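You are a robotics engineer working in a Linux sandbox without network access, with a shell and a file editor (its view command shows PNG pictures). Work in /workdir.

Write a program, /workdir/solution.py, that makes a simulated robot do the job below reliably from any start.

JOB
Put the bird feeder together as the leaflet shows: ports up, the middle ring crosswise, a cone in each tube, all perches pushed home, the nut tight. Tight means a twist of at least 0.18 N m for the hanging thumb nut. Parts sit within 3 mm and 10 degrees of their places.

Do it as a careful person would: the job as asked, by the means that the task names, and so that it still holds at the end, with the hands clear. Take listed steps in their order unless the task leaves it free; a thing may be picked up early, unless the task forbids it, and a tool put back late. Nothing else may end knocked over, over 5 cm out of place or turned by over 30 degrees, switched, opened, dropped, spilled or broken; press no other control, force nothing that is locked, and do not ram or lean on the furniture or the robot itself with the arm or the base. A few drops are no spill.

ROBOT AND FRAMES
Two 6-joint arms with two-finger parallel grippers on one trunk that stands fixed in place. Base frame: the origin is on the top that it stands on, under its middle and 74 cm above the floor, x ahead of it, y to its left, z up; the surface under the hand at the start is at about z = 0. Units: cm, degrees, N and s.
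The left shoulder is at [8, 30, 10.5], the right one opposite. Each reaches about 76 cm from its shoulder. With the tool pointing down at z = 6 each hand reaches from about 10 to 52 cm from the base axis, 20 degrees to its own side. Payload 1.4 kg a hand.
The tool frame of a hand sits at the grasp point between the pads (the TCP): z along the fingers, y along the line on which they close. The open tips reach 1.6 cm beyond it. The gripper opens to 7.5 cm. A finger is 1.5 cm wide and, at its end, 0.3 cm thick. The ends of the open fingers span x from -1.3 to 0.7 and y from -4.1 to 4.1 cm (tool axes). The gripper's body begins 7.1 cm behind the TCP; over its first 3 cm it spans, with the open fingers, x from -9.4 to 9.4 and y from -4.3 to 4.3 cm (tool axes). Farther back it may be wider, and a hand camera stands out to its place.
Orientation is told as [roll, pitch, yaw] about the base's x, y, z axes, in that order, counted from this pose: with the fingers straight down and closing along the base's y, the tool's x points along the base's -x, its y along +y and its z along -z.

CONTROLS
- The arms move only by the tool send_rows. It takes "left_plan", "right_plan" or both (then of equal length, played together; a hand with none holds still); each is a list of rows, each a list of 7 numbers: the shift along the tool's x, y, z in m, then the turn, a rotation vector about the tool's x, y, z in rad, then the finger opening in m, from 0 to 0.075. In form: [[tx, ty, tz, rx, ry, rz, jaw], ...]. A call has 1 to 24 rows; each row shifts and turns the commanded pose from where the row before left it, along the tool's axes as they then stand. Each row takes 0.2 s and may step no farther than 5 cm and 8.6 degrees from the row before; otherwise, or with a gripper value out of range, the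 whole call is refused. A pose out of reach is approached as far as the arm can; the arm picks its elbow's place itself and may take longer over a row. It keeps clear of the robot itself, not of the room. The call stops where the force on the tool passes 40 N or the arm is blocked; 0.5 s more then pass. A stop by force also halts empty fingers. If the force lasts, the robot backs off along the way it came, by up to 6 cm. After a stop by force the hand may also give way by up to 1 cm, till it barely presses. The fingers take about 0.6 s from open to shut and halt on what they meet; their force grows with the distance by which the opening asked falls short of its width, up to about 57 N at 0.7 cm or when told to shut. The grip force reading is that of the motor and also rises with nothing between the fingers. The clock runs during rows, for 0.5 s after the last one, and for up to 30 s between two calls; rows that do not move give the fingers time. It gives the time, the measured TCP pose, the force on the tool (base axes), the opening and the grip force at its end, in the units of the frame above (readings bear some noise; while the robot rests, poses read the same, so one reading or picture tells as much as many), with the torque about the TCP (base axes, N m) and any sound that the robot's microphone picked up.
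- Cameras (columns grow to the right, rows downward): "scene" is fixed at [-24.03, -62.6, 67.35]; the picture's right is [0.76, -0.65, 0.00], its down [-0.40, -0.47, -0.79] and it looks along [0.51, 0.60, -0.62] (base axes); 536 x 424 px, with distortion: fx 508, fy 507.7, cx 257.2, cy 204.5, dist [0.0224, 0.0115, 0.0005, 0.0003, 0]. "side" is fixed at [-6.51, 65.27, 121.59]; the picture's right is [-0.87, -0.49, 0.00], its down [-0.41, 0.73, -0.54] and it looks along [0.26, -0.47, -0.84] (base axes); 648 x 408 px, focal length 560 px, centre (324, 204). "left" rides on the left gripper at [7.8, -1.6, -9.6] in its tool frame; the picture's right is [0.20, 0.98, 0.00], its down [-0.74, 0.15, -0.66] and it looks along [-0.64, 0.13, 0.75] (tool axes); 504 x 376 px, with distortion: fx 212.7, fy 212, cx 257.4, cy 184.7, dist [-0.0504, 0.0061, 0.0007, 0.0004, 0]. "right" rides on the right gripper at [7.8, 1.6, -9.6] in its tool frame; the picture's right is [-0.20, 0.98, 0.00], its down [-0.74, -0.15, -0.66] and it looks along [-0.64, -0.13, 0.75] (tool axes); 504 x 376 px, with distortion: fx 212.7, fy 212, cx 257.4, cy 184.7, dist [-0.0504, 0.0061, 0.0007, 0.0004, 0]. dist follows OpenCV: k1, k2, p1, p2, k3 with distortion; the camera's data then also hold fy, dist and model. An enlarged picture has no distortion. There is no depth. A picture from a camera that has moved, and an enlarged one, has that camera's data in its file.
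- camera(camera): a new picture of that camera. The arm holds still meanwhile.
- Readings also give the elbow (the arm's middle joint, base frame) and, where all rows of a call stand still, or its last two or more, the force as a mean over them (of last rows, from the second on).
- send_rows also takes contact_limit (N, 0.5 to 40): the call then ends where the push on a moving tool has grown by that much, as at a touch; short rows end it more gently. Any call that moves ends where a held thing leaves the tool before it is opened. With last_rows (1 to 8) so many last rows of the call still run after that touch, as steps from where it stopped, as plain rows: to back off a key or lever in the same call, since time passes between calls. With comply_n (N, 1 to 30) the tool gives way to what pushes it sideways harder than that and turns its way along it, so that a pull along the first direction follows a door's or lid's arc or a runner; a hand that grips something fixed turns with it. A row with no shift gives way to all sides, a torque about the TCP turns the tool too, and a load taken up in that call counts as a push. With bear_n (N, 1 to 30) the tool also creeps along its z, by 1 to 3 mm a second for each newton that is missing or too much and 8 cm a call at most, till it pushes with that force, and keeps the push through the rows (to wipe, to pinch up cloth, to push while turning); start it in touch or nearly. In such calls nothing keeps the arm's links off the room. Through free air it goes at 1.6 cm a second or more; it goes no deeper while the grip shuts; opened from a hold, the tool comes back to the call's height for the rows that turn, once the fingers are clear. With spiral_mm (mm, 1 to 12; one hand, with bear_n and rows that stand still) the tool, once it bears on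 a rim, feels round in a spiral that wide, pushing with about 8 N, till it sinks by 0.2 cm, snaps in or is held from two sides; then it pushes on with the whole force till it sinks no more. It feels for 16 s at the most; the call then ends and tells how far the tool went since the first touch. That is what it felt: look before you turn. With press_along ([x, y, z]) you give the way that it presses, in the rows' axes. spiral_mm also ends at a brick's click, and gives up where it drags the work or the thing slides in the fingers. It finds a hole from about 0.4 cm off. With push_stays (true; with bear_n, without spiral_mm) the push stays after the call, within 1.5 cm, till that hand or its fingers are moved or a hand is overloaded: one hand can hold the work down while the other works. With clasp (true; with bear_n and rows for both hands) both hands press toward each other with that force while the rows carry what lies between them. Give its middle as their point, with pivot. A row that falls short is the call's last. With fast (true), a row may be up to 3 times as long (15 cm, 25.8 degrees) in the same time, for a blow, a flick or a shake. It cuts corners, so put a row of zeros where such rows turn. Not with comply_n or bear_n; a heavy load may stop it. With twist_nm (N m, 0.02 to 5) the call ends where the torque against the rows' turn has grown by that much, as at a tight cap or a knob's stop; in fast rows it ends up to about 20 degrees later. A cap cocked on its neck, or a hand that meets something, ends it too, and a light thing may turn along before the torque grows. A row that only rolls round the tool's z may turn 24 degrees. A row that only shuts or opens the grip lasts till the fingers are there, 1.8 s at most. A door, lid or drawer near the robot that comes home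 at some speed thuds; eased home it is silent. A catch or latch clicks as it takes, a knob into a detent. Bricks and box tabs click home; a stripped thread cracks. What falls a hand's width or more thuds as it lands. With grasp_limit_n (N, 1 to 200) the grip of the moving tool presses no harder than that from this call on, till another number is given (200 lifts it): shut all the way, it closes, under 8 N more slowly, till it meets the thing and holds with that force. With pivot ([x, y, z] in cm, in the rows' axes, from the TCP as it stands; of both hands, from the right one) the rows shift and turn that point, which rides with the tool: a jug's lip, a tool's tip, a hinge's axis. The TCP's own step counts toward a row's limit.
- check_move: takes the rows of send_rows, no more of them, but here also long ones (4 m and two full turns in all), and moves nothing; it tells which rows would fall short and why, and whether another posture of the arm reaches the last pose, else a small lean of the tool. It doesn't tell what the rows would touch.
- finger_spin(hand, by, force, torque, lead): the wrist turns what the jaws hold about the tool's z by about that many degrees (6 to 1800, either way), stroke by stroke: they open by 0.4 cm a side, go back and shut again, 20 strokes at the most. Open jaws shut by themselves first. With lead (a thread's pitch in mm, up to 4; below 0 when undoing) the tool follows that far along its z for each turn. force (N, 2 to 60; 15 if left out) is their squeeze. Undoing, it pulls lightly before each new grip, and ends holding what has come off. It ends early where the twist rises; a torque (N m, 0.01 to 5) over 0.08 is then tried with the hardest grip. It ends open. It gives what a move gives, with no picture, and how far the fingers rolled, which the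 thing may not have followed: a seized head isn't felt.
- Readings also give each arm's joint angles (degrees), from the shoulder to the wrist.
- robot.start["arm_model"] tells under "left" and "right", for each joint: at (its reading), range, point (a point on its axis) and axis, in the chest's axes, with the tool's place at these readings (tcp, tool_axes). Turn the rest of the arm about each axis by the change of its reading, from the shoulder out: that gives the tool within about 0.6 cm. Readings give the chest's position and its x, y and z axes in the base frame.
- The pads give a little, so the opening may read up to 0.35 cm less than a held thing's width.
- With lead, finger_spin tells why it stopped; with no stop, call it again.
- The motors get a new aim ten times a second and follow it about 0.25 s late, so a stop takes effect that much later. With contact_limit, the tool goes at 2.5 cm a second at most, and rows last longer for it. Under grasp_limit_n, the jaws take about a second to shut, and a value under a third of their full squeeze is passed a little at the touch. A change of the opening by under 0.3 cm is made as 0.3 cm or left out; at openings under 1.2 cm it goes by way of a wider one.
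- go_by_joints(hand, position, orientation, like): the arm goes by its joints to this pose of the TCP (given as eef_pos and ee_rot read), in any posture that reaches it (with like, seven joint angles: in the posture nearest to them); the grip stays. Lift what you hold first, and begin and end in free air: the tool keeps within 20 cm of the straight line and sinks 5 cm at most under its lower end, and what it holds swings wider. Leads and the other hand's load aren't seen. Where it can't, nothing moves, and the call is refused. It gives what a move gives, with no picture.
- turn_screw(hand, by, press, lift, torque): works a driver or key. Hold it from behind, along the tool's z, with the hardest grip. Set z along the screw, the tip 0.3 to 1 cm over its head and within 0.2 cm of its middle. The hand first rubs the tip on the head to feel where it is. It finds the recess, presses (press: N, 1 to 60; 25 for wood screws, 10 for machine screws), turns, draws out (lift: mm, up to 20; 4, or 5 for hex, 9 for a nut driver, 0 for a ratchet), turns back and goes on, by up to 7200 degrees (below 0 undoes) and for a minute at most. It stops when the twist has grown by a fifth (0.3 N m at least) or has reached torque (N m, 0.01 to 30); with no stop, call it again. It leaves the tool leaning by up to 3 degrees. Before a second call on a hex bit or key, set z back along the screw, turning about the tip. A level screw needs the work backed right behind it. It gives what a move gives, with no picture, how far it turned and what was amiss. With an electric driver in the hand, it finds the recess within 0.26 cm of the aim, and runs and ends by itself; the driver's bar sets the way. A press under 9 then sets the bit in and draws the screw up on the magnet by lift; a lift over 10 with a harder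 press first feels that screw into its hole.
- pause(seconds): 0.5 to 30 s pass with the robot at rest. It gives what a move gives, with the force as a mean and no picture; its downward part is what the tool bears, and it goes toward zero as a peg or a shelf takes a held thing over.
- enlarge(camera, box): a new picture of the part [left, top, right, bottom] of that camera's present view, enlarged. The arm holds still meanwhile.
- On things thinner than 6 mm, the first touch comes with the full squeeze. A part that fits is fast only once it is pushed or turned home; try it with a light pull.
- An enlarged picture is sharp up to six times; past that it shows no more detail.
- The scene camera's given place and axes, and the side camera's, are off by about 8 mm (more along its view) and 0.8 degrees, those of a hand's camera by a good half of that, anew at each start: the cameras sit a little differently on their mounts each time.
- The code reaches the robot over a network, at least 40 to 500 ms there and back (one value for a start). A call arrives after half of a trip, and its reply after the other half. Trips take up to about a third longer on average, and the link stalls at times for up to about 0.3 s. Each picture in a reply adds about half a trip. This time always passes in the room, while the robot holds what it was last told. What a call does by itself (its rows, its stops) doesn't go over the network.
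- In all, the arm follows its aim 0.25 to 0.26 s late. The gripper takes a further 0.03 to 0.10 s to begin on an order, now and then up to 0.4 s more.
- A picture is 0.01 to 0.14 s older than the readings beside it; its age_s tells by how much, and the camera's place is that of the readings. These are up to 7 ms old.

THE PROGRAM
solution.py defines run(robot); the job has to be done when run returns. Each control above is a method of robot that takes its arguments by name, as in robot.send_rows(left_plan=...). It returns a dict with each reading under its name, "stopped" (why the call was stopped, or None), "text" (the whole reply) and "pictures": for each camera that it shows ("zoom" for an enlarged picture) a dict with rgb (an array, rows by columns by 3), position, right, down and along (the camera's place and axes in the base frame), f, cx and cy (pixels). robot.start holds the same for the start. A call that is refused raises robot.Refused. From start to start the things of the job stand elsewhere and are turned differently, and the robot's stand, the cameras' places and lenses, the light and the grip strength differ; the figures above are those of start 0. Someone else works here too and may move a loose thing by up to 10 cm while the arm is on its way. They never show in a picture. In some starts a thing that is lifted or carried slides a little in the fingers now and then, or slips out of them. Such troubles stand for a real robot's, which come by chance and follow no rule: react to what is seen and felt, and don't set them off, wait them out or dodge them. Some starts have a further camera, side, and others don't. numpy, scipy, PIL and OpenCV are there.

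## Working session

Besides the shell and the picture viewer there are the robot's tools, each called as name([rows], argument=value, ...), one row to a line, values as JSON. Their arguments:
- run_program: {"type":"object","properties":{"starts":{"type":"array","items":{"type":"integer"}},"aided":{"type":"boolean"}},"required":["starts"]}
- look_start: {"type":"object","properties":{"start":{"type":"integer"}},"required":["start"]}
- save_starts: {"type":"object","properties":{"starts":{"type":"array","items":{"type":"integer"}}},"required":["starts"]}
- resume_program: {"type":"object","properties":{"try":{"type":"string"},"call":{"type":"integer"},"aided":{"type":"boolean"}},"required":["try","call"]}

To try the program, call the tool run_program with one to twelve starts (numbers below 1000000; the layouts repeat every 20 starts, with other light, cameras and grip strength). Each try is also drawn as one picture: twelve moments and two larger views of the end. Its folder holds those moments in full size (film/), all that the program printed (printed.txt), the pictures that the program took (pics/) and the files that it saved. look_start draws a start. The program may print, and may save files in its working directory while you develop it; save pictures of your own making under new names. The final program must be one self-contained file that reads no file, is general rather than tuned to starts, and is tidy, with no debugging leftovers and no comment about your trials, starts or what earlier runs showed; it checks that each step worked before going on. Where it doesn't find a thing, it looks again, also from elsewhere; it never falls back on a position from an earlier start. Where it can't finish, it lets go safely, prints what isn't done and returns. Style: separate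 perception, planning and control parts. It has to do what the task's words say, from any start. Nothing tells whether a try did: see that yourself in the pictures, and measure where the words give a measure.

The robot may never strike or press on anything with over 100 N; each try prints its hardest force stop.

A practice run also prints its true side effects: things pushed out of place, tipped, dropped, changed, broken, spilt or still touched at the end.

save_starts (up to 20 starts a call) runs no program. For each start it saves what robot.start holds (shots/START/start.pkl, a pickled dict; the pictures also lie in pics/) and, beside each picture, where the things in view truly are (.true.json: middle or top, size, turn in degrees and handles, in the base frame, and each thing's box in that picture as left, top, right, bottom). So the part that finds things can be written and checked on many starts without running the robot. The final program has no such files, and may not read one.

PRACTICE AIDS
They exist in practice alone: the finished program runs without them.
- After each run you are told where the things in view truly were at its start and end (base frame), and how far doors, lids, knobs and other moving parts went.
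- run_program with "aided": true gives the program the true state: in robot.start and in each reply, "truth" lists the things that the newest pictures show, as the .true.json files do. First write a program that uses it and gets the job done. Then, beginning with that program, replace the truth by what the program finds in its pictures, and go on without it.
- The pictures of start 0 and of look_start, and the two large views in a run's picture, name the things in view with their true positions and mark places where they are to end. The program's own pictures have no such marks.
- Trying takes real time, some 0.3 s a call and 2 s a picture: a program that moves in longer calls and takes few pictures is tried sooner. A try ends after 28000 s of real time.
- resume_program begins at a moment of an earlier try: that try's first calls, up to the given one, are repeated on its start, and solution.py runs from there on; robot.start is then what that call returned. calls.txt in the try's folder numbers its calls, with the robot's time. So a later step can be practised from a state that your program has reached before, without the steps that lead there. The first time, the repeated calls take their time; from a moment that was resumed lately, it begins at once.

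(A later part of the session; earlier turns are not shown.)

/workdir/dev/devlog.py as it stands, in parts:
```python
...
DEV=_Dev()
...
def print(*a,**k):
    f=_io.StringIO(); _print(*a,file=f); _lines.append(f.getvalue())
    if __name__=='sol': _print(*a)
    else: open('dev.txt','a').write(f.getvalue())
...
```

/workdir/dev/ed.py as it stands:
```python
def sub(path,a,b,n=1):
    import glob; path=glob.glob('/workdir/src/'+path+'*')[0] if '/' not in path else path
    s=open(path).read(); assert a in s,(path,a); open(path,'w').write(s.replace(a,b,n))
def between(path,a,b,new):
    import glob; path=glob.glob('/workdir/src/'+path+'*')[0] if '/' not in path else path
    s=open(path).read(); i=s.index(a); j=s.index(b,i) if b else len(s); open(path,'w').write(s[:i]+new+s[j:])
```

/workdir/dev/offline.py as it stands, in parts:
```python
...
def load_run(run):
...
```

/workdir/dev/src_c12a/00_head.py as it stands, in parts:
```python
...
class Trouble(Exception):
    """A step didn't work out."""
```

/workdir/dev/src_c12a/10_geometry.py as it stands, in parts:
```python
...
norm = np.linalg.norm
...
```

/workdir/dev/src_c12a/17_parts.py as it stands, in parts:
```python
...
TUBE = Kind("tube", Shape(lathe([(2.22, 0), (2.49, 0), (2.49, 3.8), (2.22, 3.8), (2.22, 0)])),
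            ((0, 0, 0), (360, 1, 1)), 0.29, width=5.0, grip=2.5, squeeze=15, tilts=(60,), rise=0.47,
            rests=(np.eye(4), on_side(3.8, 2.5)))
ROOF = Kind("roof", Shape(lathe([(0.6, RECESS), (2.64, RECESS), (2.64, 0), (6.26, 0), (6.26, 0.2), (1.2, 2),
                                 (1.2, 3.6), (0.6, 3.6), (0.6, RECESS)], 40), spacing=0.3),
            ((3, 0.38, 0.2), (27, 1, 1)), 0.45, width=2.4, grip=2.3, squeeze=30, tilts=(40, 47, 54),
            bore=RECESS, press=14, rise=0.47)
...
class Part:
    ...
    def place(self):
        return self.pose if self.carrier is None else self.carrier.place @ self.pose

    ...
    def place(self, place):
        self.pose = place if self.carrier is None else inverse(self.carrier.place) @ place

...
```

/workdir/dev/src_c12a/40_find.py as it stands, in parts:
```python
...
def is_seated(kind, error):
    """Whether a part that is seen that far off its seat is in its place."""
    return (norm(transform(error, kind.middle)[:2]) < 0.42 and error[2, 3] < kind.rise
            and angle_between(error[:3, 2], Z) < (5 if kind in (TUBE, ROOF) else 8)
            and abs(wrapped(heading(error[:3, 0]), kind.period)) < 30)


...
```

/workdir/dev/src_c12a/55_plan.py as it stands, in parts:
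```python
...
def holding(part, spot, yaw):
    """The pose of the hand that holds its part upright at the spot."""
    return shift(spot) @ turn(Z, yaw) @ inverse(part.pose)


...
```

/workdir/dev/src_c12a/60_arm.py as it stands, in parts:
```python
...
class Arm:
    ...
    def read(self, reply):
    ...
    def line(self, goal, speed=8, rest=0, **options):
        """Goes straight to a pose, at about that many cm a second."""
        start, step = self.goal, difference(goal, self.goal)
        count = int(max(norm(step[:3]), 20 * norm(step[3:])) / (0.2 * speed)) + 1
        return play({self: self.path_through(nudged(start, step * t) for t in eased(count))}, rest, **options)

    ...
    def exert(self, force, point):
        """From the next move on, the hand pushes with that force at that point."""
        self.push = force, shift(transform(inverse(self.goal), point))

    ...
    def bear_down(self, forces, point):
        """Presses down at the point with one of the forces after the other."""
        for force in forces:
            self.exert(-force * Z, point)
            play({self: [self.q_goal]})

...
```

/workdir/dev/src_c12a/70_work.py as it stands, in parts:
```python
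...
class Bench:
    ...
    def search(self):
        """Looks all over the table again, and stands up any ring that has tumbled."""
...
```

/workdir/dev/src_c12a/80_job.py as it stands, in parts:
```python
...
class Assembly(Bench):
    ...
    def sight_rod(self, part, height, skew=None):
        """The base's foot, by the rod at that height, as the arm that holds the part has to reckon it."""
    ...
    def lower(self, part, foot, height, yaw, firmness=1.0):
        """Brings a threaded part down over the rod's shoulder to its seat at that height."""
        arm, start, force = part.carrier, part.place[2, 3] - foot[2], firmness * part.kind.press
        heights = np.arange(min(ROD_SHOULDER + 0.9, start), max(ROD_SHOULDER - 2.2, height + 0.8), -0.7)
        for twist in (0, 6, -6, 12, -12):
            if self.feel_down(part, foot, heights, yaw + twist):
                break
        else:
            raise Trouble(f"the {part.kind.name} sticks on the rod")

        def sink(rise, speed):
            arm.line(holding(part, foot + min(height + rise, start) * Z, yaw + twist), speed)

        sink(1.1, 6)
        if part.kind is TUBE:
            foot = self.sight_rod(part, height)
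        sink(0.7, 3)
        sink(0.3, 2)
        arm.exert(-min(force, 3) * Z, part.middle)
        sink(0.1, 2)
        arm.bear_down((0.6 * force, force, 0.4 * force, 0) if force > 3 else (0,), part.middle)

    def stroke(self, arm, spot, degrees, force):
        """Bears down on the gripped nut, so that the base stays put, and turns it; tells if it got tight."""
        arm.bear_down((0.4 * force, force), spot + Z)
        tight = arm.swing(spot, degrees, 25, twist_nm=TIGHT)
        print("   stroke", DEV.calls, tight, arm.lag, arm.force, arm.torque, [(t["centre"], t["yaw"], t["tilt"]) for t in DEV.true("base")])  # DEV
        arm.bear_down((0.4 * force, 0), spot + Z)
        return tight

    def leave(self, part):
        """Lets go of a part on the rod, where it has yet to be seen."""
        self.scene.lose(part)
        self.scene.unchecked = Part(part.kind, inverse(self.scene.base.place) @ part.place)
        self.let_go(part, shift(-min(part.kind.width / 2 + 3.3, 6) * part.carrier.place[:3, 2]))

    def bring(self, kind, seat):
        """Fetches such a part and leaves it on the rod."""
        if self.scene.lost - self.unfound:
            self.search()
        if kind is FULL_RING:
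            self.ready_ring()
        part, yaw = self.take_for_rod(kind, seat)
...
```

```bash
cd /workdir/dev; cat > t134.py <<'EOF'
"first placements of tubes: last sight, outcome"
import glob,re,sys
for f in sorted(r for p in sys.argv[1:] for r in glob.glob(f'/workdir/runs/{p}/dev.txt')):
    t=open(f).read(); out=[]
    for k in (4,7,10):
        m=re.search(r'step%d t=.*?(handiest (\w+) \S+ (\S+).*?)   TRUE (.*?)\n'%k,t,re.S)
        if not m: continue
        rel=re.findall(r'   rel \[(.*?)\] \[(.*?)\]',m.group(1)); tu=re.search(r"' tube', \[.*?, ([\d.]+)\], \S+, (\d+)",m.group(4))
        if rel and tu:
            x,y,z=map(float,rel[-1][0].split()); out.append('%s%s %.2f %.2f %.2f>%.1f/%s'%(m.group(2)[0],m.group(3),x,y,z-4.4-5.6*(k-4)/3,float(tu.group(1))-6.3-5.6*(k-4)/3,tu.group(2)))
    print(f.split('/')[-2][-3:],' | '.join(out))
EOF
python3 t134.py '036*' '038*'
```

```text
123 l-54 0.19 -0.22 1.01>0.4/1 | l-60 0.04 0.09 1.09>0.4/3 | r48 0.16 -0.05 1.25>0.4/0
124 l-54 -0.01 -0.09 0.44>0.3/0 | r54 0.11 0.08 0.93>0.3/0 | l-72 -0.04 -0.14 0.82>0.3/0
125 l-54 -0.11 -0.47 0.72>0.4/1 | l-54 -0.15 -0.40 0.74>0.4/1 | r42 0.09 -0.04 1.51>0.3/1
126 l-60 -0.10 0.01 1.09>0.3/0 | r48 -0.05 0.13 1.01>0.4/0 | l-60 -0.06 -0.14 1.03>0.4/0
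127 l-60 -0.30 0.57 1.32>0.3/0 | l-48 0.01 0.08 0.74>0.3/1 | l-48 0.08 -0.06 1.11>0.4/0
128 l-60 0.01 0.18 1.06>0.3/0 | l-60 0.02 -0.07 1.15>0.3/1 | r54 -0.09 -0.03 1.15>0.3/0
129 l-54 -0.06 0.00 1.29>0.3/0 | l-60 -0.12 -0.02 1.24>0.3/2 | l-60 -0.21 0.14 1.18>0.3/0
130 l-54 -0.16 0.10 1.03>0.4/2 | l-54 -0.17 0.04 1.01>0.3/1 | r48 0.09 0.12 1.22>0.3/0
131 l-48 0.12 0.26 1.19>0.4/0 | l-48 0.06 0.06 1.15>0.3/1 | l-54 0.09 -0.01 1.18>0.3/1
132 l-60 0.10 -0.08 1.00>0.4/0 | l-66 0.09 -0.00 1.14>0.1/2 | l-66 0.08 -0.04 1.11>0.3/0
133 l6 -0.13 -0.07 1.02>0.3/1 | l-18 -0.12 0.05 1.18>0.4/1 | l-18 -0.08 -0.15 1.00>0.3/0
134 r54 0.24 -0.03 1.00>0.2/17 | r54 0.03 0.16 1.10>0.3/0
135 l-60 -0.06 0.06 0.95>0.3/0 | r48 0.06 -0.12 1.11>0.3/1 | l-66 -0.06 0.21 1.20>0.3/0
136 l-48 -0.06 -0.29 1.27>0.3/0 | l-60 -0.02 0.02 1.05>0.4/0
137 l-60 -0.06 0.22 1.35>0.3/1 | l-66 -0.07 -0.02 1.23>0.3/14
138 l-60 -0.13 0.12 1.15>0.4/0 | l-66 -0.21 -0.02 1.22>0.3/0 | r54 -0.08 0.04 0.94>0.3/0
139 l-54 -0.01 -0.15 0.90>0.3/0 | r54 0.10 0.08 0.85>0.4/1 | l-54 -0.06 0.01 1.03>0.3/1
140 l-48 -0.04 -0.08 1.04>0.4/3 | l-48 -0.09 0.01 1.14>0.3/0 | l-54 0.03 -0.22 0.99>0.4/0
141 l-60 -0.20 0.16 1.17>0.4/1 | l-54 -0.10 -0.05 1.42>0.4/0 | l-54 0.02 0.11 1.27>0.3/1
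142 l-66 0.03 0.10 1.25>0.4/0 | l-60 0.19 -0.08 1.11>0.4/1
144 l-48 0.20 0.10 1.05>0.3/2 | r54 -0.57 -1.14 1.11>0.3/11
145 l-60 0.01 -0.01 1.01>0.3/1 | l-54 0.17 -0.09 0.90>0.3/1 | r60 -0.03 -0.27 1.18>0.3/1
153 l-48 -0.11 -0.07 0.88>0.3/1 | l-6 -0.04 0.11 0.99>0.3/1 | l-30 -0.10 -0.10 1.13>0.3/1
154 l-60 0.08 0.10 1.06>0.3/0 | l-60 -0.14 0.06 1.29>0.4/0 | r54 0.09 0.09 1.22>0.3/1
```

```bash
cd /workdir/dev
cat > t135.py <<'EOF'
from offline import *
import re
for run,a,b in (('038_start144',850,1030),('038_start137',780,900)):
    L=load_run(run); last=None
    for m in sorted([(m['call'],m['d'].get('truth'),m['h'],m) for m in L['moves']]+[(v.call,v.truth,v.h,None) for v in L['views']],key=lambda x:x[0]):
        if a<m[0]<b and m[1]:
            B=[t for t in m[1] if 'base' in t['name']]; T=[t for t in m[1] if 'tube' in t['name'] and 11<t['centre'][2]<14]
            if B and T:
                k=(B[0]['centre'],B[0]['tilt'],T[0]['centre'],T[0]['tilt'])
                if k!=last: print(m[0],*k)
                last=k
    print()
R=[]
for f in glob.glob('/workdir/runs/03[68]*/dev.txt'):
    for m in re.finditer(r"seated \[(.*?)\] \[(.*?)\].*\n   TRUE \[\(' base'[^)]*\), \(' tube', [^)]*, (\d+)\)",open(f).read()):
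        R.append((int(m.group(3)),round(float(np.hypot(*map(float,m.group(2).split()))),1)))
for k in range(5): print(k,sorted(s for t,s in R if t==k)[-12:])
EOF
python3 t135.py
```

```text
885 [26.2, -3.0, 12.4] 0 [25.6, -4.1, 13.0] 1
888 [26.2, -3.0, 12.4] 0 [26.2, -3.1, 12.6] 1
889 [26.2, -2.9, 12.4] 0 [26.3, -2.8, 12.5] 1
890 [26.2, -2.9, 12.4] 0 [26.4, -2.7, 12.5] 1
892 [26.2, -2.9, 12.4] 0 [26.2, -2.9, 12.2] 11
893 [26.2, -2.9, 12.4] 0 [26.2, -3.0, 12.2] 11
927 [26.3, -2.9, 12.4] 0 [26.4, -2.8, 12.2] 11
931 [26.7, -2.7, 12.5] 2 [27.0, -2.5, 12.5] 5
933 [26.7, -2.7, 12.5] 2 [26.9, -2.5, 12.5] 5
934 [26.4, -2.7, 12.4] 0 [26.4, -2.7, 12.2] 9
1022 [26.4, -2.7, 12.4] 0 [26.5, -2.6, 12.2] 9
1026 [26.4, -2.5, 12.4] 0 [26.6, -2.3, 12.4] 4
1028 [26.3, -2.5, 12.4] 0 [26.6, -2.3, 12.4] 4
1029 [26.3, -2.5, 12.4] 0 [26.3, -2.5, 12.2] 9

803 [31.1, -8.1, 12.4] 0 [31.1, -8.1, 13.2] 1
804 [31.1, -8.1, 12.4] 0 [31.1, -8.1, 13.1] 1
805 [31.1, -8.1, 12.4] 0 [31.1, -8.0, 13.1] 1
806 [31.1, -8.1, 12.4] 0 [31.4, -8.2, 12.5] 1
807 [31.1, -8.1, 12.4] 0 [31.4, -8.3, 12.5] 1
808 [31.1, -8.1, 12.4] 0 [31.5, -8.4, 12.5] 2
810 [31.1, -8.1, 12.4] 0 [31.1, -8.1, 12.2] 14
845 [31.2, -8.1, 12.4] 0 [31.3, -8.3, 12.2] 12
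849 [31.2, -8.1, 12.4] 0 [31.6, -8.3, 12.5] 1
850 [31.2, -8.1, 12.4] 0 [31.6, -8.4, 12.5] 1
852 [31.4, -8.1, 12.4] 0 [31.9, -7.9, 12.6] 1
853 [31.3, -8.1, 12.4] 0 [31.9, -8.0, 12.5] 1
854 [31.3, -8.1, 12.4] 0 [31.9, -7.9, 12.5] 1
855 [31.3, -8.1, 12.4] 0 [31.9, -7.9, 12.5] 0
856 [31.3, -8.1, 12.4] 0 [31.4, -8.1, 12.1] 11
899 [31.4, -8.0, 12.4] 0 [31.5, -8.0, 12.1] 11

0 [1.8, 1.9, 1.9, 2.0, 2.1, 2.1, 2.1, 2.1, 2.2, 2.5, 2.7, 4.2]
1 [1.4, 1.4, 1.5, 1.6, 1.6, 1.7, 1.9, 1.9, 2.0, 2.1, 2.4, 3.5]
2 [1.5, 2.1, 2.1, 2.2]
3 [2.8, 3.7]
4 [4.1]
```

```bash
cd /workdir/dev; PYTHONPATH=.:$PYTHONPATH python3 - <<'EOF'
from ed import *
between('80','''
        def sink(rise, speed):''','    def stroke(','''        if part.kind is TUBE:
            self.seat_tube(part, foot, height, yaw + twist)
        else:
            self.set_down(part, foot + height * Z, yaw + twist, firmness * part.kind.press, start - height)

    def set_down(self, part, spot, yaw, force, highest):
        """Brings a part the last of its way, from that high at most, and presses it on its seat."""
        arm = part.carrier
        for rise, speed in ((1.1, 6), (0.7, 3), (0.3, 2)):
            arm.line(holding(part, spot + min(rise, highest) * Z, yaw), speed)
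        arm.exert(-min(force, 3) * Z, part.middle)
        arm.line(holding(part, spot + min(0.1, highest) * Z, yaw), 2)
        arm.bear_down((0.6 * force, force, 0.4 * force, 0) if force > 3 else (0,), part.middle)

    def seat_tube(self, tube, foot, height, yaw):
        """The rod doesn't guide a tube, so it is aimed at the ring's recess, and anew if it lands on the rim."""
        for _ in range(10):
            tube.carrier.line(holding(tube, foot + (height + 1.1) * Z, yaw), 6)
            foot = self.sight_rod(tube, height)
            if norm((tube.place[:3, 3] - foot)[:2]) < 0.4:
                self.set_down(tube, foot + height * Z, yaw, TUBE.press, 1.1)
                miss = -self.sight_rod(tube, height, self.skew) + tube.place[:3, 3] - height * Z
                print("   landed", miss, round(norm(miss[:2]) + max(0, miss[2] - 0.35), 2))  # DEV
                if norm(miss[:2]) + max(0, miss[2] - 0.35) < 0.38:
                    return
        raise Trouble("the tube doesn't go into its ring")

''')
sub('80','''        arm, start, force = part.carrier, part.place[2, 3] - foot[2], firmness * part.kind.press
''','''        start = part.place[2, 3] - foot[2]
''')
sub('80','''                miss = -self.sight_rod(tube, height, self.skew) + tube.place[:3, 3] - height * Z
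''','''                seat = self.sight_rod(tube, height, self.skew) + height * Z
                miss = tube.place[:3, 3] - seat
''')
sub('40','(5 if kind in (TUBE, ROOF) else 8)','{TUBE: 3, ROOF: 5}.get(kind, 8)')
EOF
cd ..; sed -n '/step8 /,$p' runs/038_start142/dev.txt | grep "!!\|left the tool\|lost\|perch?\|seek\|lying\|depth\|fetch\|width" | tr -s ' ' | cut -c1-100 | head -52 | tr '\n' '|' | sed 's/!!/\n!!/g'; echo; echo; grep "!!\|left the tool\|lost\|seek perch\|step[0-9]\|width" runs/038_start136/dev.txt | tr -s ' ' | cut -c1-90 | sed 's/ t=.*//' | tail -n +9 | head -40 | tr '\n' '|' | sed 's/!!/\n!!/g'
```

```text
 fetch left 0.34| lying ring [-0.03 -0.11 0.19 -0.06 -0.04 0.97] 0.68/0.95| fetch right 0.27| lying perch [-0.2 -0.01 0.02 0.01 0.01 -0.19] 0.94/0.92| depth 0.55 0.63 1.47| fetch right 0.19| lying perch [-0.26 -0. 0.06 -0.01 0. -0.45] 0.90/0.86| depth 0.6 0.63 1.43| perch? 0.18 0.03| perch? 0.42 0.53|
!! 989 a ring doesn't stand there with both its perches| lying roof [-0.27 -0.07 -0.18 -0.18 -0.04 0.41] 0.84/0.81| lying ring [-0.08 0.1 0.09 -0.05 -0.07 0.51] 0.61/0.58| lying cone [ 0.02 0.05 -0.05 0.04 0.05 0.06] 0.79/0.65| lying nut [-0.2 0.04 0.33 -0.08 0.13 0.09] 0.47/0.89| lying washer [-0.3 -0.14 0.09 0.01 0.02 1. ] 0.71/0.84| lying tube [-0.02 0.02 -0.01 -0.06 -0.15 0.27] 0.59/1.00| seek perch 0.39/0.56(11.5 32.7 1.44)| seek perch 0.57/0.65(38.6 -5.6 1.44) 0.38/0.67(43.2 -24.4 0.20) 0.43/0.52(37.8 -68.2 0.31)| lost []| fetch right 0.7| lying ring [ 0.02 -0.17 -0.01 -0. 0.06 -0.04] 0.62/0.64| fetch left 0.17| lying perch [-1.61 -1.11 0.23 -0. 0. -9.59] 0.06/0.92|
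!! 1170 the perch isn't where it was| lying roof [ 0.02 -0.01 -0.17 -0.11 0.05 0.08] 0.85/0.83| lying ring [ 0. 0.02 0.01 -0.06 0.05 -0.07] 0.54/0.60| lying cone [ 0.03 0.02 -0.17 -0.03 -0.07 0.23] 0.83/0.67| lying nut [ 0.03 -0.03 0.37 0.02 -0.04 -1.07] 0.50/0.84| lying washer [ 0.2 -0.02 -0.07 0.02 0.04 -0.53] 0.74/0.79| lying tube [-0.01 0.06 -0.12 -0.28 -0.19 1.91] 0.67/1.00| seek perch | seek perch 0.66/0.73(32.2 -21.1 1.58) 0.38/0.61(11.8 24.1 1.47) 0.30/0.00(35.9 56.0 0.37)| lost []| fetch right 0.91| lying ring [ 0.07 -0.05 0.01 0.03 0.01 -0.18] 0.62/0.55|
!! 1353 no part that is needed next can be grasped| lying roof [-0.03 0.02 -0.13 -0.28 -0.11 0.5 ] 0.83/0.86| lying ring [ 0.07 0.1 -0.02 0.03 0.02 -0.24] 0.56/0.56| lying cone [ 0.03 -0.1 -0.18 0.14 0.01 0.59] 0.81/0.66| lying nut [ 0.14 0.02 0.16 -0.04 0.07 1.02] 0.51/0.82| lying washer [ 0.22 0.12 0.12 0.03 0.04 -0.86] 0.75/0.84| lying tube [ 0.09 -0.14 0. -0.16 0.11 -4.06] 0.57/1.00| seek perch | seek perch 0.61/0.67(39.4 -21.6 1.53) 0.45/0.88(31.0 51.2 0.32) 0.46/0.74(24.7 52.5 0.38)| lost []| fetch right 0.84| lying ring [ 0.04 -0.04 -0.01 0. 0.03 0.19] 0.64/0.52|
!! 1541 no part that is needed next can be grasped| lying roof [ 0.08 -0. -0.15 -0.06 0.13 -0.22] 0.84/0.86| lying ring [ 0.12 -0.08 -0.02 0. 0.04 -0.44] 0.54/0.53| lying cone [-0.08 0.12 -0.01 -0.01 0.04 -0.45] 0.76/0.66|

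== call 775 step7|== call 829 step8| [929] right heard: thud | stopped in row 5 (right hand): the held thing left the tool; th|
!! 930 the right arm was stopped: stopped in row 5 (right hand): the held thing left the t| seek perch | seek perch 0.44/1.00(44.7 -16.8 1.56) 0.37/1.00(34.8 -16.7 1.60) 0.39/0.62(37.3 -1.3 0.63| lost ['perch']| seek perch | seek perch 0.43/0.97(41.1 -16.2 0.16) 0.47/0.79(53.5 24.7 0.11) 0.47/0.35(31.4 57.7 0.38)| lost []|
!! 1252 no part that is needed next can be grasped| seek perch | seek perch 0.44/0.97(45.2 -16.0 0.28) 0.39/0.72(34.4 11.0 0.40) 0.47/0.49(15.8 -62.0 0.39| lost []| width 0.0|
!! 1458 the fingers missed the perch| seek perch | seek perch 0.39/0.87(42.5 -18.7 0.36) 0.45/0.65(34.3 -47.2 0.46) 0.44/0.41(37.4 57.5 0.41| lost ['perch']| seek perch 0.23/0.11(40.2 -41.2 1.87)| seek perch 0.40/0.84(35.5 11.8 1.59) 0.50/0.63(34.3 -47.2 0.50) 0.45/0.43(37.2 58.1 0.40)| lost []|
!! 1781 no part that is needed next can be grasped| seek perch | seek perch 0.45/0.91(34.1 11.8 0.37) 0.48/0.74(33.4 -49.4 1.62) 0.00/0.80(21.6 -66.2 1.60| lost []|
!! 1979 no part that is needed next can be grasped| seek perch | seek perch 0.46/0.76(33.5 -49.9 1.38) 0.41/0.84(31.1 10.9 0.54) 0.48/0.18(36.9 57.8 0.34)| lost []| width 0.0|
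!! 2179 the fingers missed the perch|
!! GAVE UP the fingers missed the perch|
```

```bash
cd /workdir; ls src dev; wc -l src/*.py
```

```text
dev:
at.py
build.sh
cal0.py
devlog.py
e1.py
e10.py
e11.py
e12.py
e13.py
e14.py
e15.py
e2.py
e20.py
e21.py
e3.py
e30.py
e31.py
e32.py
e33.py
e34.py
e35.py
e4.py
e5.py
e6.py
e7.py
e8.py
e9.py
ed.py
ends.json
exp40.py
exp41.py
fitk.py
fits.py
kin.py
last2.py
lib0.py
lint.py
m.png
m2.png
m_base.py
m_finger.py
m_rest.py
m_ring.py
main.py
measure.py
mk40.py
montage.py
moved.py
mv.py
o1.txt
o2.txt
offline.py
old.py
pd.py
pd2.py
perches.pkl
pics.py
reach.py
res.sh
scene_a.png
scene_b.png
sfm.py
show_truth.py
slips.py
src_c10
src_c11a
src_c12
src_c12a
src_c5
src_c6
src_c8
src_c9
src_v1
state.py
t1.py
t10.py
t100.py
t101.py
t102.py
t103.py
t104.py
t105.py
t106.py
t107.py
t108.py
t11.py
t110.py
t111.py
t112.py
t113.py
t114.py
t115.py
t116.py
t117.py
t118.py
t119.py
t12.py
t120.py
t121.py
t122.py
t123.py
t124.py
t125.py
t126.py
t127.py
t128.py
t129.py
t13.py
t130.py
t131.py
t132.py
t133.py
t134.py
t135.py
t14.py
t15.py
t16.py
t17.py
t18.py
t19.py
t2.py
t20.py
t21.py
t22.py
t23.py
t24.py
t25.py
t26.py
t27.py
t28.py
t29.py
t3.py
t30.py
t31.py
t32.py
t33.py
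t34.py
t35.py
t36.py
t37.py
t38.py
t4.py
t40.py
t41.py
t42.py
t43.py
t44.py
t45.py
t46.py
t47.py
t48.py
t49.py
t5.py
t50.py
t51.py
t6.py
t60.py
t61.py
t62.py
t63.py
t64.py
t65.py
t7.py
t70.py
t71.py
t72.py
t73.py
t74.py
t75.py
t76.py
t77.py
t78.py
t8.py
t80.py
t81.py
t82.py
t83.py
t84.py
t85.py
t86.py
t87.py
t88.py
t89.py
t9.py
t90.py
t91.py
t92.py
t93.py
t94.py
t95.py
t96.py

src:
00_head.py
10_geometry.py
15_shapes.py
17_parts.py
20_camera.py
30_fit.py
40_find.py
50_space.py
55_plan.py
60_arm.py
70_work.py
80_job.py
    18 src/00_head.py
   188 src/10_geometry.py
    93 src/15_shapes.py
   292 src/17_parts.py
   215 src/20_camera.py
   147 src/30_fit.py
   389 src/40_find.py
   171 src/50_space.py
   338 src/55_plan.py
   275 src/60_arm.py
   344 src/70_work.py
   445 src/80_job.py
  2915 total
```

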